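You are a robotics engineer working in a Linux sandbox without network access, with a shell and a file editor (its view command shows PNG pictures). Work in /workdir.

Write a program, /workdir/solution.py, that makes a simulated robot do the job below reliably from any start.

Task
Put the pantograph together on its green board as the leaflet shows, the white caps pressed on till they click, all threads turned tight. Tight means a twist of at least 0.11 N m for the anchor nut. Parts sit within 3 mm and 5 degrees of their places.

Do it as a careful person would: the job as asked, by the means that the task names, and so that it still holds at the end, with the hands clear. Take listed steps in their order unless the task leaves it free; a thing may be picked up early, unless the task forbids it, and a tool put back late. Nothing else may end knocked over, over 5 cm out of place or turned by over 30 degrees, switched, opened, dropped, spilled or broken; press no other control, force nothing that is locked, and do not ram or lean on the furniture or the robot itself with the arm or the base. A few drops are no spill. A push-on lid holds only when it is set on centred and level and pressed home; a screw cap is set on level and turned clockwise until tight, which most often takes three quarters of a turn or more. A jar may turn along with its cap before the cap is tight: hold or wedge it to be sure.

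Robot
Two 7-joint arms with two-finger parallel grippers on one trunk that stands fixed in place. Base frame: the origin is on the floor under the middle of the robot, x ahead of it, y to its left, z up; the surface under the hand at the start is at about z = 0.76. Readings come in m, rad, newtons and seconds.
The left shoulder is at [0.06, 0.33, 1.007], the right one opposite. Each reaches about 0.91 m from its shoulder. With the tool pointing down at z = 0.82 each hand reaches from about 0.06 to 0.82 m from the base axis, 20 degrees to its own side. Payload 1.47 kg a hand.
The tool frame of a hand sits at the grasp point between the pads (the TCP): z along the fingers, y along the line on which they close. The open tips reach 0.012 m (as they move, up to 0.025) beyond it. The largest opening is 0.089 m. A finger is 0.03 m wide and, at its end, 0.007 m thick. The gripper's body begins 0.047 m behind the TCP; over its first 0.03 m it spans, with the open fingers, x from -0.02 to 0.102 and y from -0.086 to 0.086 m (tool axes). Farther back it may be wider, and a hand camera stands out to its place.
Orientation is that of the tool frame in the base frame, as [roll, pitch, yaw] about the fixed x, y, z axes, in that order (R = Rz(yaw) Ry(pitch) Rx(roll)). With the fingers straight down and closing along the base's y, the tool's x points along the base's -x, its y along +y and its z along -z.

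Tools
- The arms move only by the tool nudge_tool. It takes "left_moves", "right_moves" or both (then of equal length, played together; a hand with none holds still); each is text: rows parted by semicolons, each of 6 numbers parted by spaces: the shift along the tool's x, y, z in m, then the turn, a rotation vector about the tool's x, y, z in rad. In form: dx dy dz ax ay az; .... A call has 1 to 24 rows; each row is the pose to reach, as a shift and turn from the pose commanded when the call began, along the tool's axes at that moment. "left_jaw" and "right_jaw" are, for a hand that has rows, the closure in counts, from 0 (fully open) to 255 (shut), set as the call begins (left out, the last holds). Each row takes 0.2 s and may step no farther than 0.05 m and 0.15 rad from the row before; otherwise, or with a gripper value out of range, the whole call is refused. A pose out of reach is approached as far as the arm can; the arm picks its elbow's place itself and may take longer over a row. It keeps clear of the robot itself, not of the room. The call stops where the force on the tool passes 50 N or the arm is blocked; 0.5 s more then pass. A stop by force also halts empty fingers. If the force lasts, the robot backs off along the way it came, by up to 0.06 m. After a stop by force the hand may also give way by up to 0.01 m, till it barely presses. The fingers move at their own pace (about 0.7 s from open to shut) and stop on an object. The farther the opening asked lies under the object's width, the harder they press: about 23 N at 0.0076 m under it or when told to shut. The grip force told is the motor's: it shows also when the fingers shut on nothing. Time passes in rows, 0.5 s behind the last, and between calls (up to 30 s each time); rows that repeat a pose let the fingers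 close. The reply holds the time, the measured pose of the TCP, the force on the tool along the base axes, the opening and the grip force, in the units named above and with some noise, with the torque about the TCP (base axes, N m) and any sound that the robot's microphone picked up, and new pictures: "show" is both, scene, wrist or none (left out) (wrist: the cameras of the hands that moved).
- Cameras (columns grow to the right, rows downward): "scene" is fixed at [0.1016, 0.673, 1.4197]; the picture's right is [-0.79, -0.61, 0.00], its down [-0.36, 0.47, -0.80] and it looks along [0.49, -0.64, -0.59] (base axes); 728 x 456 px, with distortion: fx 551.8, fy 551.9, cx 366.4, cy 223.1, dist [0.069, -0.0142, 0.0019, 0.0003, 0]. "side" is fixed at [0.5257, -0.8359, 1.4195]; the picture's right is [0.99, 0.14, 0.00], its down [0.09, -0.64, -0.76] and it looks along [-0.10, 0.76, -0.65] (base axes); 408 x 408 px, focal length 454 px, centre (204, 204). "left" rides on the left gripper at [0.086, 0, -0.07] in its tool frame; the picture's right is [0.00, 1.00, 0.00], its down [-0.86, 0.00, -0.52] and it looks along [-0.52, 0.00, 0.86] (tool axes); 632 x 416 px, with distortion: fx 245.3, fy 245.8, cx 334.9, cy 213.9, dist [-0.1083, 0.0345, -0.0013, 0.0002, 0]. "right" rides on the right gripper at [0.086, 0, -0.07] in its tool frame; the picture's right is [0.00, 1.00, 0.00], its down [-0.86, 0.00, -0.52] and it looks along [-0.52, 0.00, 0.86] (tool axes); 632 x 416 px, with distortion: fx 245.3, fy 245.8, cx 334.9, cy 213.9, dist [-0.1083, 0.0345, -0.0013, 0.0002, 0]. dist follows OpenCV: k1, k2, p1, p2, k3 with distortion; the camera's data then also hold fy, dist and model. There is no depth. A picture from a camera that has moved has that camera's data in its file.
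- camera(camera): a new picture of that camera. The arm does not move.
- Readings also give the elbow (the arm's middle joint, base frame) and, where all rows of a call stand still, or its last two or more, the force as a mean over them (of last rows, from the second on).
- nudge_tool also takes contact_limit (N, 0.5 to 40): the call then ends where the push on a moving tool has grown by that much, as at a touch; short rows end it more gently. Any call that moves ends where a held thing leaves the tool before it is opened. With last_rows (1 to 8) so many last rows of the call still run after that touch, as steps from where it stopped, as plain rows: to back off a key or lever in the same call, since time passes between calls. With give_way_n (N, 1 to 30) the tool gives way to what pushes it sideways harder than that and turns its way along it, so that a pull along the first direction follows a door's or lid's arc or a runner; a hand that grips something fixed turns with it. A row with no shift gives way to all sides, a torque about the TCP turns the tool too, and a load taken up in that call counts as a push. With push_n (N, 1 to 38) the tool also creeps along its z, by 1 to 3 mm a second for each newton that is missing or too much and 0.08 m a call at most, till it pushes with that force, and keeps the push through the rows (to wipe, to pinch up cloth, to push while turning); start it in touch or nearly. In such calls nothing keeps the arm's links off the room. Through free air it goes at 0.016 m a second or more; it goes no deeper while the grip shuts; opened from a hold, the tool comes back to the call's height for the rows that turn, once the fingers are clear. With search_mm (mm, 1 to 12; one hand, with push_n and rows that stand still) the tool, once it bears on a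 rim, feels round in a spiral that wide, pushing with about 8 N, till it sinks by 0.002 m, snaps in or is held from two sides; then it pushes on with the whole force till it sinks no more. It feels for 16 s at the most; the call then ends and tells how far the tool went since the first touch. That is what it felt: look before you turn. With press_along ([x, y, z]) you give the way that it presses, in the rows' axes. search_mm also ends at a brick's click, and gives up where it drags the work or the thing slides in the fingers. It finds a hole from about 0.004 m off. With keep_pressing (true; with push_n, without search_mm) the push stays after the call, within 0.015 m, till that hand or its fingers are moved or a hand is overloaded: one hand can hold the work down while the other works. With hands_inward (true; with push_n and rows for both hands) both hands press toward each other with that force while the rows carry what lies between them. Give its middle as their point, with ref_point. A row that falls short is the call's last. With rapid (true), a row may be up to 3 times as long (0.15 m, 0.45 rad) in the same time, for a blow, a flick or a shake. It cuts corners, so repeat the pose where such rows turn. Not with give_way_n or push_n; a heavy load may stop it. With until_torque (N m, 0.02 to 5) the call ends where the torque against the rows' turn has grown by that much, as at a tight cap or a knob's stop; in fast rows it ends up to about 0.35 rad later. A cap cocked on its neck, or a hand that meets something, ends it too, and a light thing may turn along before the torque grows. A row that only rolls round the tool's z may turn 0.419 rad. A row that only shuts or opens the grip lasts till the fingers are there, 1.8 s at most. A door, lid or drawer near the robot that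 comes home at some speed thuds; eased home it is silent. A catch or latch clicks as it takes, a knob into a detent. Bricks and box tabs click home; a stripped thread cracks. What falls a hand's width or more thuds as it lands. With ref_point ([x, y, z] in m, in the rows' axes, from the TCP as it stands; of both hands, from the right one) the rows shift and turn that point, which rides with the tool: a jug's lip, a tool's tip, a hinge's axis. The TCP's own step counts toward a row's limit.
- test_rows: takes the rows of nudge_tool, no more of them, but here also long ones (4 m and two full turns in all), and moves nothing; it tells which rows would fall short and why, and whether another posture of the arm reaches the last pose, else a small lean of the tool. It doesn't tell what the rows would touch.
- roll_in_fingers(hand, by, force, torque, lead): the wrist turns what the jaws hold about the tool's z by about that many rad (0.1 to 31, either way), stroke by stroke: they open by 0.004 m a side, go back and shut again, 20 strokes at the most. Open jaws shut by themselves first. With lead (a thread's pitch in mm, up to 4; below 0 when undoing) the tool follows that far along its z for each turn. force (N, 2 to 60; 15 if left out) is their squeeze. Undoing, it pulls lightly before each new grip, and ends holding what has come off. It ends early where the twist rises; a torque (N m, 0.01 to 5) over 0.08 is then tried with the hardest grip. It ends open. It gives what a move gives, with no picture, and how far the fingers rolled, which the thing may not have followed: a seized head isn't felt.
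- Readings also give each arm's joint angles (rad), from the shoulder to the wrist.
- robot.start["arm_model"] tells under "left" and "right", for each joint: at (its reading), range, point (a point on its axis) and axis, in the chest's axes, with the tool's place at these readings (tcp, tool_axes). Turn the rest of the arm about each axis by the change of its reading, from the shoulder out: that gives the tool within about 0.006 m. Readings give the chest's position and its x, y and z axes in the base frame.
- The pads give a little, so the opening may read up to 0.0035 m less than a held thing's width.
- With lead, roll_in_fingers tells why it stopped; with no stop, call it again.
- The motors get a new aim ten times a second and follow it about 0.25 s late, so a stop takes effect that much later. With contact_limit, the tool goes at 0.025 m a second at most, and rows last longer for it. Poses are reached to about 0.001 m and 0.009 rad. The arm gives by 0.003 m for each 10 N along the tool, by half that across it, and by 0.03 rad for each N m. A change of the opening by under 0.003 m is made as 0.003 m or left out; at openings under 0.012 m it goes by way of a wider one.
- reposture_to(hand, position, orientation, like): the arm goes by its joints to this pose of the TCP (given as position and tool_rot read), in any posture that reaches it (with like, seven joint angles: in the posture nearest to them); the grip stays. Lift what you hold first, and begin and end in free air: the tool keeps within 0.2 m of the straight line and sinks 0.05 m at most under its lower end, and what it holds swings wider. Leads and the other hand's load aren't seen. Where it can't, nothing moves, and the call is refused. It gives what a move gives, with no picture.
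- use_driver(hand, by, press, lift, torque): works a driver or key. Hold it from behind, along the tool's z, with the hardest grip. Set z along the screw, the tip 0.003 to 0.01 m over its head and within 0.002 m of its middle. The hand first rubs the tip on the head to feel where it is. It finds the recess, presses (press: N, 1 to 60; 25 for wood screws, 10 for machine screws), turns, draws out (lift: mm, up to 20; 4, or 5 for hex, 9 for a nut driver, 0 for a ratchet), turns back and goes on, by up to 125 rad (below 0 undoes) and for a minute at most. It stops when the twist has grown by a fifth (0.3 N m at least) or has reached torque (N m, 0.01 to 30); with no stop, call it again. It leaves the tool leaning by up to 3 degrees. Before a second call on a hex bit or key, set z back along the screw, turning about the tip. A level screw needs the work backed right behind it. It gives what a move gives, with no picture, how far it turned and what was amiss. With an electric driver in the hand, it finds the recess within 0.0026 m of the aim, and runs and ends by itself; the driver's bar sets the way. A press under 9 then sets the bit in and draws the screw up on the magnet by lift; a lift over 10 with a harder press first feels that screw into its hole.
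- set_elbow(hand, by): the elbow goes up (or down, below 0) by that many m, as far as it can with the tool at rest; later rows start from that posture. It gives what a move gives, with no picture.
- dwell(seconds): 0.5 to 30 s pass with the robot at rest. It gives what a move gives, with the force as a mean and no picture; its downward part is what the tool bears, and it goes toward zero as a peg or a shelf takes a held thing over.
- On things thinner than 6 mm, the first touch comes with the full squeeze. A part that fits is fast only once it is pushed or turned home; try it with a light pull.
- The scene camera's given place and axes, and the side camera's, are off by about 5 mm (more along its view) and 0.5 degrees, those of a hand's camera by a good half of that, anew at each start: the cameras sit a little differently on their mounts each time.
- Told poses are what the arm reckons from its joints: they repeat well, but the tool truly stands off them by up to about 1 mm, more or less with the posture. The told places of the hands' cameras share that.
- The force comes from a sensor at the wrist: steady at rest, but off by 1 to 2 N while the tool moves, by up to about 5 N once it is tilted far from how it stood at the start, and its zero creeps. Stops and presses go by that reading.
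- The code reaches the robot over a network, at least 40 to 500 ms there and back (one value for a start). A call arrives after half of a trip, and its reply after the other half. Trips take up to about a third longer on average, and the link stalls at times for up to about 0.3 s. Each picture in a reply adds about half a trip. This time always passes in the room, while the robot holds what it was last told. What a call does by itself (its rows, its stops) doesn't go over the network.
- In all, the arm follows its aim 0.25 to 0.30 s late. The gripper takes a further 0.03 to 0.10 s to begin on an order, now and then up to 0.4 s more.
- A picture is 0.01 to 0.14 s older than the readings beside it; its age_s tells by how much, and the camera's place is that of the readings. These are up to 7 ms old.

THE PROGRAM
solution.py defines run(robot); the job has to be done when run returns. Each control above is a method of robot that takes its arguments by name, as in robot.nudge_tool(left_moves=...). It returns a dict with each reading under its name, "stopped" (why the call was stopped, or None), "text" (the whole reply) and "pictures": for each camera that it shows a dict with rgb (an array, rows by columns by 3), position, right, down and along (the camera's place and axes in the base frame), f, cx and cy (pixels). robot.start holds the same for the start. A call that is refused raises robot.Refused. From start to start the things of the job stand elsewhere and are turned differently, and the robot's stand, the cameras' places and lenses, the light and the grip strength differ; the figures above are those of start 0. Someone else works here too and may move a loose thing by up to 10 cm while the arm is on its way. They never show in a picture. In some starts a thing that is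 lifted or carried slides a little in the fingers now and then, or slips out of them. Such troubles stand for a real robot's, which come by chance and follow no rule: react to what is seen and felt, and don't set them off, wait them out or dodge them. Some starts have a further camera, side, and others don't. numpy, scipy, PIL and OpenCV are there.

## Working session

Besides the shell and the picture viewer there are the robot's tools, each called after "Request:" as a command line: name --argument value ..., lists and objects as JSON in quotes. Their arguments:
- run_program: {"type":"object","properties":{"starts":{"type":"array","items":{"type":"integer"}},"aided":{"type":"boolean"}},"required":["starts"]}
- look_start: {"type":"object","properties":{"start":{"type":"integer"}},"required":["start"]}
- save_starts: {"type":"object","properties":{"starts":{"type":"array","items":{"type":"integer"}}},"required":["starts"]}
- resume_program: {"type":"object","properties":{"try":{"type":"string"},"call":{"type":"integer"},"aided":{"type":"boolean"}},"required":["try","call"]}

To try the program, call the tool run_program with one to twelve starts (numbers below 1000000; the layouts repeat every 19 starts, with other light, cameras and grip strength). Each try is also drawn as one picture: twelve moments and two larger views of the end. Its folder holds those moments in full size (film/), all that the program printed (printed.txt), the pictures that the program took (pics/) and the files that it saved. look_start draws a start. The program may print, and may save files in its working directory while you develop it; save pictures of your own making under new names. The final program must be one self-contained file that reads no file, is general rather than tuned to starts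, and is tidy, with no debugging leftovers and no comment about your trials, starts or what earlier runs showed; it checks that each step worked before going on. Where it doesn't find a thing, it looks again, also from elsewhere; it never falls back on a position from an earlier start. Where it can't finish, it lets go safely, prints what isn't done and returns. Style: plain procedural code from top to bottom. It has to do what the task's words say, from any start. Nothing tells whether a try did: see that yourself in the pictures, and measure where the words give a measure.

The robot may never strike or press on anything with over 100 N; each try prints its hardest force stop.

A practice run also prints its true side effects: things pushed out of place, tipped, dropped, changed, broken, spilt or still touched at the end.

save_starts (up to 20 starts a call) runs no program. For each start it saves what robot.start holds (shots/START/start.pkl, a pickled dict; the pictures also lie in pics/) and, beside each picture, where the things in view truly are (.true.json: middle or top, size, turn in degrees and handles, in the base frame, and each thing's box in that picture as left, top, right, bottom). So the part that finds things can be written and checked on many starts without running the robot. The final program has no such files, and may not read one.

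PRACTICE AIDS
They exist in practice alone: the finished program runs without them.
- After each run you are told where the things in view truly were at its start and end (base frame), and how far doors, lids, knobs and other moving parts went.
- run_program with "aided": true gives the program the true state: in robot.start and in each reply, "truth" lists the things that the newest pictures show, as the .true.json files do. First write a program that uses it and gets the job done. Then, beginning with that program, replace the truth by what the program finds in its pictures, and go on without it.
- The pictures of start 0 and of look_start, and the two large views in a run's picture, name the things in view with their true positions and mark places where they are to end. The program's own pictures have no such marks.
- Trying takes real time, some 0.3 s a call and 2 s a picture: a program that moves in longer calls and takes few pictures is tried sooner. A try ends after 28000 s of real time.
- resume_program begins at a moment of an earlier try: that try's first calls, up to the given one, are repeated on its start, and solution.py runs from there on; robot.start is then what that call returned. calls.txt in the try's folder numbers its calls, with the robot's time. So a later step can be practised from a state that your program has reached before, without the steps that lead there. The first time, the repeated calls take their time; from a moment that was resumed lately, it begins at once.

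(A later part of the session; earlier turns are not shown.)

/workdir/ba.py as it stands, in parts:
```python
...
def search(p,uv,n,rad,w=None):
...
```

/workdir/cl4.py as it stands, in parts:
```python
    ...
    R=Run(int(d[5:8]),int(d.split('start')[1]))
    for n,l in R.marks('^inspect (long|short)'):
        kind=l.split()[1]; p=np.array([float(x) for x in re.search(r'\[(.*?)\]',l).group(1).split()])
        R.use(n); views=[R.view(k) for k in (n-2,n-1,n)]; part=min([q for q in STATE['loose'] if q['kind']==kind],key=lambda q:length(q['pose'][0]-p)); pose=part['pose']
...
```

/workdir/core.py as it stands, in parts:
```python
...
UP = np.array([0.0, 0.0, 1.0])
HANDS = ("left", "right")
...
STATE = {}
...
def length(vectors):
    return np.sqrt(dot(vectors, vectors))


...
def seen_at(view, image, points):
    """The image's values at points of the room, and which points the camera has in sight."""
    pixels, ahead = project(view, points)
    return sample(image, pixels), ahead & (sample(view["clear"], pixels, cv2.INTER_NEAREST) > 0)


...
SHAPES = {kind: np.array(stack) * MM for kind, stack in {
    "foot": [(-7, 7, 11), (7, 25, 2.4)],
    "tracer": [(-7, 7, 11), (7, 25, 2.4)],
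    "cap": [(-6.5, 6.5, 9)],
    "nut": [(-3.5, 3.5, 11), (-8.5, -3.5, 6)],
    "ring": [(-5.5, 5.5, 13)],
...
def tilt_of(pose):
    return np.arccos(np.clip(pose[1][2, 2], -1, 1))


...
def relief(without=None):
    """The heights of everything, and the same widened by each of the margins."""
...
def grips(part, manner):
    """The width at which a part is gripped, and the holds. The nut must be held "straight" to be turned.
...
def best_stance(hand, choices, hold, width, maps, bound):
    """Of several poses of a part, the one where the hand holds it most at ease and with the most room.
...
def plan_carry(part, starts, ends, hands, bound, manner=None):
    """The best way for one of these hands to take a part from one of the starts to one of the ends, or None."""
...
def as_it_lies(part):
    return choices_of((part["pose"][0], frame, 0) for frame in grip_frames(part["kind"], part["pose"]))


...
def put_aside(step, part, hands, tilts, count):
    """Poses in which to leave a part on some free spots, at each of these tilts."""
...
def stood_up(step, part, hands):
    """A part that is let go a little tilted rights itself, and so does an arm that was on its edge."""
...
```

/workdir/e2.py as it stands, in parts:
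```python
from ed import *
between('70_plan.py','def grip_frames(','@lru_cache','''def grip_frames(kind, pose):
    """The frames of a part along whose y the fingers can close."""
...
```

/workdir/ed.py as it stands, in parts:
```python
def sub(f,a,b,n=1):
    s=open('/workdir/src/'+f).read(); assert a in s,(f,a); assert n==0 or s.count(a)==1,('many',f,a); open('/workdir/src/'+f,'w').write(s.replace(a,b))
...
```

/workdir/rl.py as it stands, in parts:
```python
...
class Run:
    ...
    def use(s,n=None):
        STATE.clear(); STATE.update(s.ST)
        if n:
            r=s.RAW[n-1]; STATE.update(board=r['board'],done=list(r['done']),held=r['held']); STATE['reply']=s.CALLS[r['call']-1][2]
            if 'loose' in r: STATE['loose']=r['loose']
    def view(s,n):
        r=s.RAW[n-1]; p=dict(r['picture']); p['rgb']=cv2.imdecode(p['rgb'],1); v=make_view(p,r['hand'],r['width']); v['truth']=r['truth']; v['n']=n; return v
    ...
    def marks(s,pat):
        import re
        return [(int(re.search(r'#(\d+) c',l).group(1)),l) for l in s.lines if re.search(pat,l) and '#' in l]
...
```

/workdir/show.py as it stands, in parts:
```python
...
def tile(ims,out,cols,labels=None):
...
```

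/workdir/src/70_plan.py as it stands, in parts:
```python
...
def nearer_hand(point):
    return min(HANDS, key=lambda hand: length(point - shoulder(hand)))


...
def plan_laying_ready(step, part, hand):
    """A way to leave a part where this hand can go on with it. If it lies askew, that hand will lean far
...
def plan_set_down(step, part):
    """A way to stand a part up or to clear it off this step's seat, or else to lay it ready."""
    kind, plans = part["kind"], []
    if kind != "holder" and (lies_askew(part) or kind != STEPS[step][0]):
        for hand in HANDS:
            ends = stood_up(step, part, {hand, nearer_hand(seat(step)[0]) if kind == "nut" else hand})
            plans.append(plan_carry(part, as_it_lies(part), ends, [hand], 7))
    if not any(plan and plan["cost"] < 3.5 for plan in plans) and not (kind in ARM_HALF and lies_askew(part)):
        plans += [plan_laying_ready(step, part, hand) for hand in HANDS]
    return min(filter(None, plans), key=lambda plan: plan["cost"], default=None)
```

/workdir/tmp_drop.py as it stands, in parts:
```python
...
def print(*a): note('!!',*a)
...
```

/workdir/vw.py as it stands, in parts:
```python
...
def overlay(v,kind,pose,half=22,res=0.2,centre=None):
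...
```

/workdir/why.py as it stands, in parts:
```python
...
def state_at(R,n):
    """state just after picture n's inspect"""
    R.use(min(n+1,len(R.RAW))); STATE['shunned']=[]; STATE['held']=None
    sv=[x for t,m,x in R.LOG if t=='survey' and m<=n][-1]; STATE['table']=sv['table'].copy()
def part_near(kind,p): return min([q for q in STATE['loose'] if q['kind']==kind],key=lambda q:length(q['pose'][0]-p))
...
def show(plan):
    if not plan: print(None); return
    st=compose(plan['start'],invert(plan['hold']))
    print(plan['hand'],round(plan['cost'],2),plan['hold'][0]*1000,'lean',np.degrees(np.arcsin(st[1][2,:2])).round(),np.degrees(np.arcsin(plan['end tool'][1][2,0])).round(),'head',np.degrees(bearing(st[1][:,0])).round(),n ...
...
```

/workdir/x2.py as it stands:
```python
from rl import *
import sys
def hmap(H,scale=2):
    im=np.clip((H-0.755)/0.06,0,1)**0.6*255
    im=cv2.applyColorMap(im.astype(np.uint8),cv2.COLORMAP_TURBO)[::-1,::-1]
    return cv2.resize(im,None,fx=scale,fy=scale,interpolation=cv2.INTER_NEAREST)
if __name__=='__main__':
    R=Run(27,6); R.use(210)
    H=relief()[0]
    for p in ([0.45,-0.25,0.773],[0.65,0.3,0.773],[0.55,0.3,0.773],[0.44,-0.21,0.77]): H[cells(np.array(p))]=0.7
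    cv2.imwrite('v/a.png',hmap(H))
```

```bash
cd /workdir && cat runs/047*/notes.txt | grep "^!!" | grep -v "cpu\|put together\|keeps its\|slipped" | sed 's/#.*//; s/!! [a-z 0-9]*: //' | sort | uniq -c | sort -rn | head -20; for s in 211 215; do echo == $s; grep "^!!\|DROP\|inspect\|SET\|PLAN\|  found" runs/047_start$s/notes.txt | awk '/DROP cap right/{f=1} f' | cut -c1-170 | head -34; done; cat > cl5.py <<'E'
from rl import *
ims=[];lab=[]
for s,pat,tg in ((211,'GAVE UP cap',(0.458,-0.158,0.778)),(215,'GAVE UP cap',(0.554,-0.029,0.797)),(215,'GAVE UP nut',(0.451,0.14,0.778))):
    R=Run(47,s); n=R.marks(pat)[0][0]; R.use(n)
    vs=sorted((R.view(k) for k in range(n-22,n+1)),key=lambda v:length(v['place']-tg)+9*(not seen_at(v,v['clear'],np.array([tg]))[1][0]))[:3]
    for v in vs: ims.append(overlay(v,None,(np.array(tg),None),50,0.33)); lab.append(str(s))
tile(ims,'v/a.png',3,lab)
E
python3 cl5.py
```

```text
     10 a cap is not where it was seen 
      4 there is no way to take a nut as it lies 
      3 there is no way to take a cap as it lies 
      2 something is in the way beside a foot 
      2 !! GAVE UP cap tracer 
      1 there is no way to take a foot as it lies 
      1 the right hand was stopped: stopped in row 2 (right hand): the held thing left the tool; the commanded pose is now the measured one 
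      1 the cap would not go on 
      1 !! GAVE UP nut 
== 211
DROP cap right 9 17 [443.6 -148.7 843.7] #275 c424
!! cap right: a part slipped out of the right hand #275 c425
  found [[cap [0.458 -0.158 0.779] 1.20 0] [cap [0.42 -0.433 0.767] 1.11 1] [nut [0.444 -0.389 0.775] 1.10 0] [ring [0.562 -0.355 0.772] 1.09 1] [holder [0.64 -0.412 0.77
inspect cap 1.02 [0.458 -0.158 0.779] 178.26 [0.13 0.12 0.13] #294 c450
!! cap right: there is no way to take a cap as it lies #294 c450
  found [[ring [0.563 -0.355 0.772] 1.10 1] [cap [0.42 -0.433 0.767] 1.10 1] [nut [0.444 -0.389 0.775] 1.08 1] [holder [0.64 -0.412 0.773] 1.07 89] [cap [0.458 -0.158 0.7
inspect cap 1.20 [0.42 -0.433 0.767] 0.22 [0.14 0.13 0.13] #313 c474
PLAN cap right right 0.53 [-9.5 0.0 19.5] 0.00 30.00 0.00 1966.20 #313 c474
inspect cap 1.05 [0.458 -0.158 0.779] 179.47 [0.13 0.12 0.14] #323 c492
!! cap tracer: there is no way to take a cap as it lies #323 c492
  found [[nut [0.444 -0.389 0.775] 1.10 2] [holder [0.64 -0.412 0.773] 1.08 91] [ring [0.562 -0.355 0.772] 1.07 1] [cap [0.688 0.279 0.772] 0.97 55]] #339 c512
inspect cap 0.58 False False [0.15 0.19 0.17] #342 c515
!! cap tracer: a cap is not where it was seen #342 c515
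  found [[ring [0.562 -0.355 0.772] 1.12 0] [holder [0.64 -0.412 0.773] 1.03 94] [nut [0.444 -0.389 0.775] 1.00 0] [cap [0.582 -0.014 0.783] 0.81 21]] #358 c536
inspect cap 0.45 False False [0.13 0.12 0.14] #361 c539
!! cap tracer: a cap is not where it was seen #361 c539
  found [[nut [0.444 -0.389 0.775] 1.13 1] [holder [0.64 -0.411 0.774] 1.09 89] [ring [0.562 -0.355 0.772] 1.09 2] [cap [0.583 -0.038 0.782] 0.92 43]] #377 c557
inspect cap 0.46 False False [0.13 0.13 0.13] #380 c561
!! cap tracer: a cap is not where it was seen #380 c561
  found [[nut [0.445 -0.389 0.775] 1.16 1] [ring [0.562 -0.355 0.772] 1.09 1] [holder [0.64 -0.412 0.773] 1.01 93] [cap [0.584 -0.03 0.782] 0.82 2]] #396 c581
inspect cap 0.48 False False [0.13 0.13 0.13] #399 c586
!! cap tracer: a cap is not where it was seen #399 c586
  found [[ring [0.563 -0.355 0.772] 1.10 1] [nut [0.444 -0.389 0.775] 1.08 1] [holder [0.64 -0.412 0.773] 1.05 90] [cap [0.458 -0.158 0.779] 1.19 2]] #415 c606
inspect cap 1.01 [0.458 -0.158 0.779] 178.94 [0.13 0.12 0.13] #418 c610
!! cap tracer: there is no way to take a cap as it lies #418 c610
!! GAVE UP cap tracer #418 c611
inspect nut 1.09 [0.444 -0.389 0.775] 0.37 [0.13 0.13 0.14] #421 c618
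PLAN nut right 0.10 [0.0 0.0 19.4] 0.00 45.00 0.00 2650.50 #421 c618
DROP nut 20 24 [419.0 52.0 857.7] #423 c623
!! nut: a part slipped out of the right hand #423 c624
  found [[nut [0.42 0.051 0.782] 1.08 2] [ring [0.563 -0.355 0.772] 1.08 1] [holder [0.64 -0.412 0.774] 1.03 91]] #439 c642
inspect nut 1.00 [0.42 0.051 0.781] 0.47 [0.13 0.11 0.13] #445 c652
PLAN nut right 0.10 [0.0 0.0 19.4] 0.00 45.00 0.00 2785.50 #445 c652
inspect holder 1.06 [0.64 -0.411 0.773] 90.33 [0.15 0.16 0.15 0.15 0.15] #457 c682
== 215
DROP cap right 10 15 [570.9 -101.0 856.7] #277 c424
!! cap right: a part slipped out of the right hand #277 c425
  found [[cap [0.57 -0.1 0.779] 1.20 0] [ring [0.396 -0.316 0.772] 1.08 1] [nut [0.494 -0.208 0.775] 1.06 0] [holder [0.583 -0.343 0.774] 1.04 90] [cap [0.623 0.009 0.782
inspect cap 1.10 [0.571 -0.1 0.779] 0.62 [0.13 0.11 0.13] #299 c451
PLAN cap right right 0.28 [0.0 0.0 19.5] 0.00 30.00 0.00 1890.10 #299 c451
inspect cap 0.49 False False [0.15 0.13 0.13] #309 c468
!! cap tracer: a cap is not where it was seen #309 c468
  found [[ring [0.396 -0.316 0.772] 1.10 0] [nut [0.494 -0.208 0.775] 1.10 0] [holder [0.583 -0.343 0.774] 1.05 91] [cap [0.62 0.023 0.785] 0.80 28]] #325 c486
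inspect cap 0.49 False False [0.13 0.11 0.11] #328 c490
!! cap tracer: a cap is not where it was seen #328 c490
  found [[ring [0.396 -0.315 0.772] 1.13 2] [nut [0.494 -0.208 0.775] 1.10 0] [holder [0.583 -0.343 0.773] 1.05 90]] #344 c508
  found [[nut [0.494 -0.208 0.775] 1.08 0] [holder [0.583 -0.343 0.774] 1.06 90] [ring [0.396 -0.316 0.772] 1.01 1] [cap [0.688 -0.072 0.771] 0.65 59]] #360 c525
inspect cap 0.65 False False [0.15 0.17 0.15] #363 c530
!! cap tracer: a cap is not where it was seen #363 c530
  found [[ring [0.396 -0.316 0.771] 1.14 2] [nut [0.494 -0.208 0.775] 1.10 0] [holder [0.583 -0.343 0.774] 1.04 91] [cap [0.621 0.001 0.778] 0.92 29]] #379 c548
inspect cap 0.46 False False [0.15 0.13 0.13] #382 c552
!! cap tracer: a cap is not where it was seen #382 c552
  found [[nut [0.494 -0.208 0.775] 1.13 0] [ring [0.396 -0.316 0.772] 1.06 1] [holder [0.583 -0.343 0.774] 1.06 89] [cap [0.687 0.145 0.772] 0.92 121]] #398 c570
inspect cap 0.77 False False [0.17 0.19 0.17] #401 c574
!! cap tracer: a cap is not where it was seen #401 c574
!! GAVE UP cap tracer #401 c575
inspect nut 0.87 [0.494 -0.208 0.776] 0.24 [0.13 0.13 0.13] #404 c581
PLAN nut right 0.10 [0.0 0.0 19.4] 0.00 45.00 0.00 2489.60 #404 c581
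DROP nut 15 19 [471.4 109.3 854.7] #406 c586
!! nut: a part slipped out of the right hand #406 c587
  found [[ring [0.396 -0.316 0.772] 1.10 0] [holder [0.583 -0.343 0.774] 1.05 90] [nut [0.455 0.137 0.776] 0.95 3]] #422 c607
inspect nut 0.99 [0.455 0.137 0.776] 176.00 [0.13 0.11 0.13] #428 c618
!! nut: there is no way to take a nut as it lies #428 c618
  found [[ring [0.396 -0.316 0.772] 1.15 1] [holder [0.583 -0.343 0.773] 1.01 90] [nut [0.455 0.137 0.777] 0.98 1]] #444 c638
inspect nut 0.96 [0.455 0.137 0.776] 175.21 [0.13 0.11 0.13] #450 c646
!! nut: there is no way to take a nut as it lies #450 c646
  found [[ring [0.396 -0.316 0.772] 1.08 1] [holder [0.583 -0.343 0.774] 1.03 90] [nut [0.455 0.137 0.777] 1.00 2]] #466 c664
inspect nut 0.96 [0.455 0.137 0.776] 175.90 [0.13 0.11 0.13] #472 c673
!! nut: there is no way to take a nut as it lies #472 c673
```

View /workdir/v/a.png

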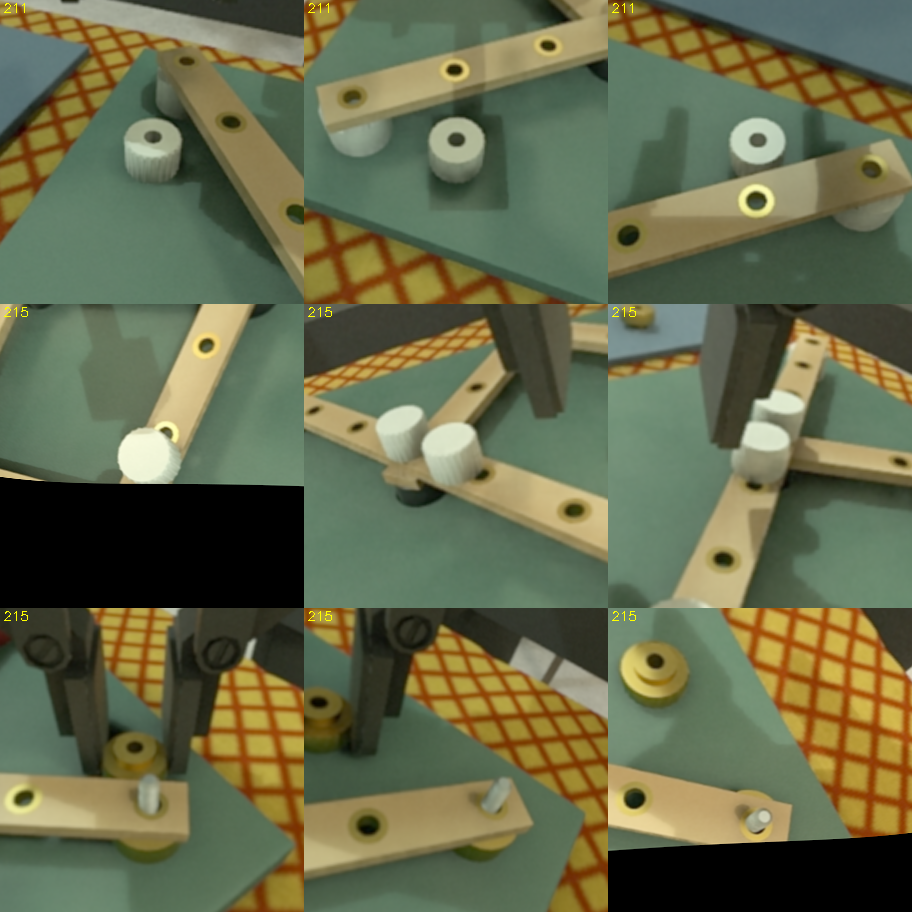

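```bash
cd /workdir && grep -h "^inspect \(cap\|nut\|foot\|tracer\)" runs/047*/notes.txt | awk '$7>120 && $7!="False"{print $2,$4,$5,$6,$7}' | uniq | head -20;  grep -h -B1 "no way to take a foot" runs/047*/notes.txt; cat > ec.py <<'E'
from why import *
for s,pat,kind,step in ((211,'no way to take a cap','cap','cap tracer'),(215,'no way to take a nut','nut','nut')):
    R=Run(47,s); n=R.marks(pat)[1][0]; state_at(R,n); R.use(n); STATE['shunned']=[]; STATE['table']=[x for t,m,x in R.LOG if t=='survey' and m<=n][-1]['table'].copy()
    STATE['loose']=R.RAW[n]['loose']; l=R.marks('^inspect '+kind); l=[x for m,x in l if m==n][0]; print(l)
    import re
    p=np.array([float(x) for x in re.search(r'\[(.*?)\]',l).group(1).split()]); part=part_near(kind,p); print(part['pose'][0],np.degrees(tilt_of(part['pose'])))
    rests=put_aside(step,part,{'right'},[np.pi/2],7); print(np.unique(np.round(rests[0],3),axis=0))
    for hand in HANDS:
        goal=stood_up(step,part,{hand})
        later=plan_carry(part,(*rests[:3],0),goal,[hand],6,None); print('later',end=' '); show(later)
        print('first any',end=' '); show(plan_carry(part,as_it_lies(part),rests,[hand],12,None))
    maps=relief(without=part); w,ways=grips(part,None); best={}
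    for cost,hold in ways:
        st=best_stance('right',as_it_lies(part),hold,w,maps,20)
        if st:
            lean=int(round(np.degrees(np.arccos(-st[2][1][2,2])))); best.setdefault(lean,(round(cost+st[0],1),np.round(hold[0]*1000,1).tolist()))
    print(best)
E
python3 ec.py
```

```text
cap [0.577 -0.142 0.779] 179.37
cap [0.613 -0.15 0.78] 179.48
cap [0.487 -0.208 0.767] 179.15
cap [0.458 -0.158 0.779] 178.26
cap [0.458 -0.158 0.779] 179.47
cap [0.458 -0.158 0.779] 178.94
cap [0.496 -0.176 0.779] 179.72
nut [0.495 -0.251 0.771] 139.36
cap [0.715 -0.144 0.767] 179.82
cap [0.6 -0.152 0.767] 179.65
nut [0.455 0.137 0.776] 176.00
nut [0.455 0.137 0.776] 175.21
nut [0.455 0.137 0.776] 175.90
nut [0.455 0.137 0.776] 174.67
inspect foot 0.94 [0.665 -0.077 0.778] 20.44 [0.13 0.13 0.15] #93 c137
!! foot right: there is no way to take a foot as it lies #93 c137
inspect cap 1.05 [0.458 -0.158 0.779] 179.47 [0.13 0.12 0.14] #323 c492
[ 0.46 -0.16  0.78] 180.0
[[ 0.42 -0.1   0.78]
 [ 0.42 -0.26  0.78]
 [ 0.46 -0.26  0.78]
 [ 0.5  -0.26  0.78]
 [ 0.5  -0.15  0.78]
 [ 0.53 -0.14  0.78]
 [ 0.56 -0.15  0.78]]
later left 1.66 [ 0.    0.   21.96] lean [-20.   0.] 45.0 head -45.0 0.0 [ 0.42 -0.1   0.78] [ 0. 25.] drop 3.7
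first any None
later right 1.67 [ 0.    0.   21.96] lean [-20.   0.] 45.0 head 15.0 90.0 [ 0.53 -0.14  0.78] [90. 25.] drop 3.7
first any None
{0: (np.float64(2.2), [-5.0, 0.0, 19.5]), 5: (np.float64(2.3), [-5.0, 0.0, 20.5]), 10: (np.float64(0.5), [-9.5, 0.0, 20.5]), 15: (np.float64(0.6), [-9.5, 0.0, 20.5]), 20: (np.float64(1.1), [-9.5, 0.0, 22.0]), 25: (np.float64(2.7), [-9.5, 0.0, 22.0])}
inspect nut 0.96 [0.455 0.137 0.776] 175.21 [0.13 0.11 0.13] #450 c646
[0.45 0.14 0.78] 179.99999692167535
[[ 0.46 -0.03  0.78]
 [ 0.46  0.1   0.78]
 [ 0.53 -0.1   0.78]
 [ 0.54  0.03  0.78]
 [ 0.56 -0.08  0.78]
 [ 0.59 -0.06  0.78]
 [ 0.6  -0.09  0.78]]
later left 1.67 [-5.    0.   22.92] lean [-25.   0.] 50.0 head -45.0 -90.0 [0.58 0.13 0.78] [-90.  15.] drop 0.0
first any None
later right 1.67 [ 0.    0.   21.92] lean [-30.   0.] 45.0 head 105.0 0.0 [0.46 0.1  0.78] [ 0. 15.] drop 3.7
first any None
{0: (np.float64(2.4), [5.0, 0.0, 22.9]), 5: (np.float64(0.7), [9.5, 0.0, 22.9]), 15: (np.float64(1.2), [9.5, 0.0, 23.9]), 10: (np.float64(0.9), [9.5, 0.0, 23.9]), 20: (np.float64(1.5), [9.5, 0.0, 24.9])}
```

```bash
cd /workdir && python3 - <<'E'
from ed import *
sub('70_plan.py','''        plans += [plan_laying_ready(step, part, hand) for hand in HANDS]
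''','''        plans += [plan_laying_ready(step, part, hand) for hand in HANDS]
    # Failing that, a small part is let go where it tips on its side, or is just brought into the open.
    tilt = tilt_of(part["pose"])
    for tilts in ([min(tilt, 1.85)], [tilt]):
        if kind in SHAPES and not any(plans):
            ends = put_aside(step, part, {nearer_hand(part["pose"][0])}, tilts, 5)
            plans = [plan_carry(part, as_it_lies(part), ends, HANDS, 12)]
''')
sub('70_plan.py','''    """A way to stand a part up or to clear it off this step's seat, or else to lay it ready."""''','''    """A way to stand a part up or to clear it off this step's seat, or else to lay it ready for that."""''')
E
cat > ec.py <<'E'
from why import *
import re
for s,pat,kind,step,k in ((211,'no way to take a cap','cap','cap tracer',1),(215,'no way to take a nut','nut','nut',1))+tuple((s,'no way to take a foot','foot','foot right',0) for s in range(208,216) if 'no way to take a foot' in open('runs/047_start%d/notes.txt'%s).read()):
    R=Run(47,s); n=R.marks(pat)[k][0]; R.use(n); STATE['shunned']=[]; STATE['table']=[x for t,m,x in R.LOG if t=='survey' and m<=n][-1]['table'].copy()
    STATE['loose']=R.RAW[n]['loose']; l=R.marks('^inspect '+kind); l=[x for m,x in l if m==n][0]; print(s,l)
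    p=np.array([float(x) for x in re.search(r'\[(.*?)\]',l).group(1).split()]); part=part_near(kind,p)
    t=time.time(); show(plan_set_down(step,part)); print(time.time()-t)
    print([l[:150] for l in R.lines if '#' in l and n<int(re.search(r'#(\d+) c',l).group(1))<n+40 and re.match('inspect|SET|PLAN|!!',l)][:5])
for run,s in ((37,79),(37,83),(41,83),(41,88),(41,89),(42,98),(43,100)):
    R=Run(run,s)
    for l in R.lines:
        if 'slipped' in l:
            c=int(l.split('c')[-1]); a,b=R.CALLS[c-2][2],R.CALLS[c-1][2]; h='right' if 'right hand' in l else 'left'
            print(run,s,round(b['time_s']-a['time_s'],1),np.round((np.array(b[h+'_position'])-a[h+'_position'])*1000),b['stopped'])
E
python3 ec.py
```

```text
211 inspect cap 1.05 [0.458 -0.158 0.779] 179.47 [0.13 0.12 0.14] #323 c492
left 3.05 [-9.5   0.   25.96] lean [-15.   0.] 59.0 head -37.0 30.0 [ 0.56 -0.15  0.78] [ 30. 106.] drop 0.0
234.224426984787
['inspect cap 0.58 False False [0.15 0.19 0.17] #342 c515', '!! cap tracer: a cap is not where it was seen #342 c515', 'inspect cap 0.45 False False [0.13 0.12 0.14] #361 c539', '!! cap tracer: a cap is not where it was seen #361 c539']
215 inspect nut 0.96 [0.455 0.137 0.776] 175.21 [0.13 0.11 0.13] #450 c646
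right 3.09 [ 9.5   0.   24.92] lean [-20.   0.] 54.0 head 44.0 -15.0 [0.46 0.1  0.78] [-15. 106.] drop 9.0
161.97223591804504
['inspect nut 0.96 [0.455 0.137 0.776] 175.90 [0.13 0.11 0.13] #472 c673', '!! nut: there is no way to take a nut as it lies #472 c673']
210 inspect foot 0.94 [0.665 -0.077 0.778] 20.44 [0.13 0.13 0.15] #93 c137
None
166.1322844028473
['inspect foot 0.83 [0.587 -0.082 0.784] 92.32 [0.13 0.11 0.13] #112 c161', 'SET DOWN foot right right 1.66 [-5.0 0.0 19.4] -29.79 [0.556 -0.096 0.783] 25.21 4.39 #112 c161', '!! foot right: a part slipped out of the right hand #114 c167']
37 79 3.3 [ 64. 233.   2.] stopped in row 13 (right hand): the held thing left the tool; the commanded pose is now the measured one
37 83 4.3 [124. 347.   3.] stopped in row 18 (right hand): the held thing left the tool; the commanded pose is now the measured one
37 83 2.1 [-61.   2.  -5.] stopped in row 8 (right hand): the held thing left the tool; the commanded pose is now the measured one
41 83 3.3 [ 96. 248.   4.] stopped in row 14 (right hand): the held thing left the tool; the commanded pose is now the measured one
41 88 2.0 [-21. 109.  23.] stopped in row 7 (right hand): the held thing left the tool; the commanded pose is now the measured one
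41 89 2.6 [-129.  131.    3.] stopped in row 10 (right hand): the held thing left the tool; the commanded pose is now the measured one
42 98 3.6 [157. 219.   3.] stopped in row 14 (right hand): the held thing left the tool; the commanded pose is now the measured one
43 100 1.7 [-1. 86.  2.] stopped in row 6 (right hand): the held thing left the tool; the commanded pose is now the measured one
```

```bash
cd /workdir && ls && wc -l src/* && python3 unused.py
```

```text
__pycache__
ba.py
ba1.py
ba2.py
ba_cam.pkl
ba_tool.pkl
bias.py
brass.npy
build.py
calls.py
cl.py
cl2.py
cl3.py
cl4.py
cl5.py
col.pkl
core.py
cp.py
dev.py
dev2.py
ds.py
e.py
e1.py
e2.py
ea.py
eb.py
ec.py
ed.py
geo.py
held.py
hold.pkl
hold2.py
hold3.py
hold4.py
hold5.pkl
hold5.py
holdp.pkl
k1.pkl
k2.pkl
kin.py
lay
leaf.py
lib0.py
mem.py
miss.py
mk.py
nt.sh
ny.py
ny0.pkl
ny1.pkl
ny2.py
ny3.py
ny4.py
ny5.py
nz0.pkl
nz1.pkl
o1.txt
o2.txt
off.py
old_40_setup.py
out.txt
pics
pr.sh
rl.py
runs
sheet.py
shots
show.py
sim.py
solution.py
src
src_029
src_031
src_040
src_043
st.py
start0
t.py
t2.py
t3.py
t4.py
t5.py
t6.py
t7.py
tmp_drop.py
tmp_res.py
tmp_stop.py
tmp_stop2.py
unused.py
v
vw.py
why.py
x.py
x2.py
x3.py
x4.py
  147 src/00_head.py
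  183 src/10_arm.py
  144 src/20_camera.py
   54 src/25_colour.py
  132 src/30_board.py
  130 src/50_parts.py
  242 src/55_find.py
  220 src/60_relief.py
  208 src/65_survey.py
  249 src/70_plan.py
  237 src/80_handle.py
   83 src/90_run.py
 2029 total
unused run
  no doc run
2008 lines; longest [(118, 1915), (119, 525), (119, 1159), (119, 1185), (120, 295), (120, 767), (120, 1330), (120, 1345)]
{'reply', 'loose', 'held', 'shunned', 'mount', 'home', 'aim', 'done', 'clicked', 'robot', 'tare', 'arm', 'board', 'setbacks', 'working', 'tint', 'phantoms', 'views', 'surveys', 'cleats', 'table'}
```

```bash
cd /workdir && cat build.py && cat src/00_head* src/10_arm*
```

```text
import glob,sys,re
s=''.join(open(f).read() for f in sorted(glob.glob('/workdir/src/*.py')))
open('/workdir/core.py','w').write(s)
if sys.argv[1:]==['final']:
    s=''.join(l for l in s.splitlines(True) if not l.rstrip().endswith('#D'))
else:
    for f in sys.argv[1:]: s+='\n\n'+open(f).read()
open('/workdir/solution.py','w').write(s.rstrip()+'\n')
"""Put the pantograph together on its board, in the order of the leaflet.

Each hand first calibrates its camera on the board. Every part is then looked for,
stood upright if need be, carried to its place, fitted by sight and touch, and checked.
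Lengths are in metres and angles in radians, in the robot's base frame.
"""
from functools import lru_cache
from itertools import product

import cv2
import numpy as np
from scipy import ndimage
from scipy.spatial.transform import Rotation

MM = 0.001
UP = np.array([0.0, 0.0, 1.0])
HANDS = ("left", "right")
OTHER = {"left": "right", "right": "left"}

# The board, in its own frame: the origin in the middle of its top, x towards the lettering.
BOARD_HALF = np.array([110, 160]) * MM
BOARD_THICK = 12 * MM
MAT_THICK = 6 * MM
TABLE_Z = 0.76
LEVELS = TABLE_Z + np.array([0, MAT_THICK, BOARD_THICK])
SPOTS = {name: np.array([x, y, 0]) * MM for name, (x, y) in {
    "anchor": (-77, 130), "left": (3, 65), "top": (83, 0),
    "right": (3, -65), "tracer": (-77, 0), "boss": (-77, -130)}.items()}
RECESSES = ("left", "top", "right", "tracer")
RECESS_RADIUS = 11.65 * MM
POST_RADIUS = 11.3 * MM
ANCHOR_HEIGHT = 9.5 * MM
BOSS_HEIGHT = 14.7 * MM
POSTS = {"anchor": [(0, 9 * MM, 11 * MM), (9 * MM, 25 * MM, 2.4 * MM)], "boss": [(0, 14 * MM, 11 * MM)]}

# The leaflet's steps in order: the part, the spots it goes on, and the height of its middle.
STEPS = {"foot left": ("foot", ["left"], 2), "foot top": ("foot", ["top"], 2),
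         "foot right": ("foot", ["right"], 2), "foot tracer": ("tracer", ["tracer"], 2),
         "arm 1": ("long", ["anchor", "left", "top"], 11.5), "arm 2": ("short", ["tracer", "right"], 11.5),
         "arm 3": ("long", ["boss", "right", "top"], 16.7), "arm 4": ("short", ["tracer", "left"], 16.7),
         "cap left": ("cap", ["left"], 25.7), "cap top": ("cap", ["top"], 25.7),
         "cap right": ("cap", ["right"], 25.7), "cap tracer": ("cap", ["tracer"], 25.7),
         "nut": ("nut", ["anchor"], 22.5), "holder": ("holder", ["boss"], 27.1), "ring": ("ring", ["boss"], 40.6)}

# The hand, in the tool frame.
CAMERA_AT = np.array([0.086, 0.0, -0.07])
CAMERA_AXES = np.array([[0, 1, 0], [-0.85599, 0, -0.51699], [-0.51699, 0, 0.85599]])
FULL_OPENING = 0.0888

STATE = {}
note = keep = lambda *a: None  #D


class Setback(Exception):
    """A step did not go as planned; the text says how."""


class Shortfall(Setback):
    """A hand did not get to a pose."""


def attempt(action, *arguments):
    """What an action returns, or None if it meets with a setback."""
    try:
        return action(*arguments)
    except STATE["setbacks"] as setback:
        print(setback)
        return None


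# ---------------------------------------------------------------- geometry

def dot(a, b):
    return np.einsum("...k,...k->...", a, b)


def cross(a, b):
    return np.stack([a[..., i] * b[..., j] - a[..., j] * b[..., i] for i, j in ((1, 2), (2, 0), (0, 1))], -1)


def length(vectors):
    return np.sqrt(dot(vectors, vectors))


def unit(vectors):
    return vectors / (length(vectors)[..., None] + 1e-12)


def turn(vector):
    return cv2.Rodrigues(np.asarray(vector, float))[0]


def turn_of(matrix):
    return Rotation.from_matrix(matrix).as_rotvec()


def nearest_turn(matrix):
    u, _, vt = np.linalg.svd(matrix)
    return u @ vt


def swing(a, b):
    """The shortest rotation vector that takes the direction a to b."""
    axis = cross(a, b)
    return unit(axis) * np.arctan2(length(axis), a @ b)


def flat(angle):
    return np.stack([np.cos(angle), np.sin(angle), np.zeros_like(angle, float)], -1)


def bearing(vector):
    return np.arctan2(vector[..., 1], vector[..., 0])


def wrap(angle):
    return (angle + np.pi) % (2 * np.pi) - np.pi


def tool_axes(heading, lean=0.0):
    """Fingers down, camera side towards the heading; a lean swings the fingers that way."""
    return turn(UP * heading) @ turn([0, -lean, 0]) @ np.diag([1.0, -1.0, -1.0])


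def compose(outer, inner):
    """A pose is a place and a matrix of axes. This is the inner pose, carried by the outer one."""
    return outer[0] + outer[1] @ inner[0], outer[1] @ inner[1]


def invert(pose):
    return -pose[0] @ pose[1], pose[1].T


def box_corners(box):
    return np.array([[x, y, z] for x in box[0] for y in box[1] for z in box[2]])


def robust_step(rows, wanted, weights, prior_rows, prior_wanted, scale):
    """Reweighted least squares; also returns which equations are met."""
    step = np.zeros(rows.shape[1])
    for _ in range(4):
        trust = weights ** 2 / (1 + ((wanted - rows @ step) * weights / scale) ** 2)
        normal = (rows.T * trust) @ rows + prior_rows.T @ prior_rows
        step = np.linalg.solve(normal, (rows.T * trust) @ wanted + prior_rows.T @ prior_wanted)
    return step, np.abs(wanted - rows @ step) * weights < 2 * scale


# ---------------------------------------------------------------- the arms

def read_arm(start, hand):
    """An arm's joints and tool in the base frame."""
    model = start["arm_model"][hand]
    chest = np.array(start["chest position"], float)
    axes = np.array(start["chest axes"], float)
    return {"at": np.array(model["at"]), "range": np.array(model["range"]),
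            "points": np.array(model["point"]) @ axes + chest,
            "axes": unit(np.array(model["axis"]) @ axes),
            "tcp": np.array(model["tcp"]) @ axes + chest,
            "tool": nearest_turn((np.array(model["tool_axes"]) @ axes).T)}


def forward(hand, joints):
    """The tool's pose, and a point and the axis of each joint."""
    arm = STATE["arm"][hand]
    rotation, shift, points, axes = np.eye(3), np.zeros(3), [], []
    for point, axis, angle in zip(arm["points"], arm["axes"], joints - arm["at"]):
        points.append(rotation @ point + shift)
        axes.append(rotation @ axis)
        step = turn(axes[-1] * angle)
        rotation, shift = step @ rotation, step @ (shift - points[-1]) + points[-1]
    return rotation @ arm["tcp"] + shift, rotation @ arm["tool"], np.array(points), np.array(axes)


def inverse(hand, place, axes, joints):
    """Joint angles near the given ones for a pose, and by how much it is missed."""
    for _ in range(25):
        tcp, tool, points, spins = forward(hand, joints)
        miss = np.r_[place - tcp, 0.3 * cv2.Rodrigues(axes @ tool.T)[0].ravel()]
        if length(miss) < 2e-4:
            break
        jacobian = np.r_[cross(spins, tcp - points).T, 0.3 * spins.T]
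        step = jacobian.T @ np.linalg.solve(jacobian @ jacobian.T + 2e-4 * np.eye(6), miss)
        joints = joints + step * min(1.0, 0.5 / np.abs(step).max())
    return joints, length(miss)


def shoulder(hand):
    return STATE["arm"][hand]["points"][0]


def outward(hand, place):
    return bearing(place - shoulder(hand))


def elbow_up(hand, place, axes):
    """The joint angles for a pose with the elbow up, and by how much the pose is missed."""
    heading, side = outward(hand, place - 0.25 * axes[:, 2]), STATE["arm"][hand]["axes"][0][2]
    seed = np.array([side * heading, 0.4, 0, 1.6, 0, 1.1, -side * wrap(bearing(axes[:, 0]) - heading)])
    joints, miss = inverse(hand, place, axes, seed)
    return np.r_[joints[:6], wrap(joints[6])], miss


def strain(hand, place, axes):
    """How near the arm is at a pose to an end stop, a straight elbow or a straight wrist: 0 at ease, 1 too near."""
    (joints, miss), (low, high) = elbow_up(hand, place, axes), STATE["arm"][hand]["range"].T
    room = min((joints - low).min() - 0.12, (high - joints).min() - 0.12,
               joints[3] - 0.62, joints[5] - 0.2, 2.5 - abs(joints[6]))
    return np.clip(1 - room / 0.2, 0, 1) if miss < MM else 1


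def reading(hand, name):
    return np.array(STATE["reply"][f"{hand}_{name}"], float)


def tool_pose(hand):
    return reading(hand, "position"), Rotation.from_euler("xyz", reading(hand, "tool_rot")).as_matrix()


def opening(hand):
    return float(reading(hand, "grip_width"))


def closed_on(hand, width):
    """Whether the fingers stand as they do on a thing of this width, with their pads giving a little."""
    return abs(opening(hand) - width + MM) < 3.5 * MM


def jaw_counts(width):
    widths = [0.0, 0.0076, 0.016, 0.0229, 0.0328, 0.0441, 0.0668, FULL_OPENING]
    return int(round(np.interp(width, widths, [255, 230, 210, 190, 160, 128, 64, 0])))


def tip_reach(width):
    """How far the fingertips stand beyond the TCP; they move on an arc."""
    return np.sqrt(0.055 ** 2 - (0.03547 - (FULL_OPENING - width) / 2) ** 2) - 0.03004


def forget_aim(hand, count=1):
    STATE["aim"][hand] = (*tool_pose(hand), count)


def send(hand, poses, width=None, **options):
    """One call through a list of poses. The commanded pose, which the rows start from,
    is not told, so it is kept as a running mean of where the tool lands when it is free."""
    start, frame, count = STATE["aim"][hand]
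    rows = [np.r_[(place - start) @ frame, turn_of(frame.T @ axes)] for place, axes in poses]
    options[f"{hand}_moves"] = "; ".join(" ".join(f"{v:.5f}" for v in row) for row in rows)
    if width is not None:
        options[f"{hand}_jaw"] = jaw_counts(width)
    reply = STATE["reply"] = STATE["robot"].nudge_tool(**options)
    heard = str(reply.get("heard"))
    STATE["clicked"] = (STATE["clicked"] or "snap" in heard or "click" in heard) and "pop" not in heard
    (place, axes), (landed, landed_axes) = poses[-1], tool_pose(hand)
    off, twist = landed - place, turn_of(landed_axes @ axes.T)
    free = length(reading(hand, "wrist_force") - STATE["tare"][hand]) < 2.5
    if "push_n" in options or count == 0:
        forget_aim(hand, int(free and length(rows[-1][:3]) > 0.02))
    elif reply["stopped"]:
        forget_aim(hand)
    elif (length(off) > 12 * MM or length(twist) > 0.08) and (free or "contact_limit" not in options):
        forget_aim(hand)
        raise Shortfall(f"the {hand} hand fell short of a pose")
    else:
        moved, turned = free and length(rows[-1][:3]) > 3 * MM, free and length(rows[-1][3:]) > 0.03
        gain = 1 / (count + 1)
        STATE["aim"][hand] = (place + off * gain * moved, turn(twist * gain * turned) @ axes,
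                              min(count + moved, 7))
    if STATE["held"] and ("held thing" in (reply["stopped"] or "") or not closed_on(hand, STATE["held"]["width"])):
        STATE["held"] = None
        raise Setback(f"a part slipped out of the {hand} hand")
    if reply["stopped"] and "contact_limit" not in options:
        raise Setback(f"the {hand} hand was stopped: {reply['stopped']}")
    return reply


def path_to(hand, place, axes, step=0.04):
    """Poses on a straight line; the wrist rolls the way that keeps off its end stop."""
    start, frame, _ = STATE["aim"][hand]
    tip = swing(frame[:, 2], axes[:, 2])
    roll = turn_of((turn(tip) @ frame).T @ axes)[2]

    def between(share):
        return start + (place - start) * share, turn(tip * share) @ frame @ turn(UP * roll * share)

    if length(place - start) > 0.03 or abs(roll) > 0.2:
        joints = reading(hand, "joint angles")
        for share in np.linspace(0.2, 1, 5):
            joints = inverse(hand, *between(share), joints)[0]
        _, tool, _, spins = forward(hand, joints)
        roll += (wrap(joints[6]) - joints[6]) * np.sign(spins[6] @ tool[:, 2])
    count = int(max(length(place - start) / step, np.hypot(length(tip), roll) / 0.14)) + 1
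    return [between((k + 1) / count) for k in range(count)]


def follow(hand, poses, width=None, rest=0, **options):
    """Go through any number of poses and rest for so many rows at the last. A picture, if asked for, is taken there."""
    poses = poses + poses[-1:] * rest
    while True:
        batch, poses = poses[:22], poses[22:]
        reply = send(hand, batch, width, **{k: v for k, v in options.items() if k != "show" or not poses})
        if reply["stopped"] or not poses:
            return reply


def move(hand, place, axes=None, step=0.04, **options):
    """A straight move that must not meet anything, unless it is given a contact limit."""
    axes = STATE["aim"][hand][1] if axes is None else axes
    return follow(hand, path_to(hand, place, axes, step), **options)


def rise(hand, by, **options):
    return move(hand, STATE["aim"][hand][0] + UP * by, step=0.008, **options)


def feel_down(hand, place, axes, force, step=2 * MM, above=UP):
    """Go straight down on a place until the tool is there or is pushed back. Tells whether it was."""
    heights = np.arange(0, max((STATE["aim"][hand][0] - place) @ above, step) - step / 2, step)[::-1]
    poses = [(place + above * height, axes) for height in heights]
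    return bool(follow(hand, poses, rest=2, contact_limit=force)["stopped"])


def hold_still(hand, rows=2, width=None, **options):
    return send(hand, [STATE["aim"][hand][:2]] * rows, width, **options)


def tare(hand):
    """Take the force of a hand at rest in free air as its zero."""
    STATE["tare"][hand] = reading(hand, "wrist_force")
```

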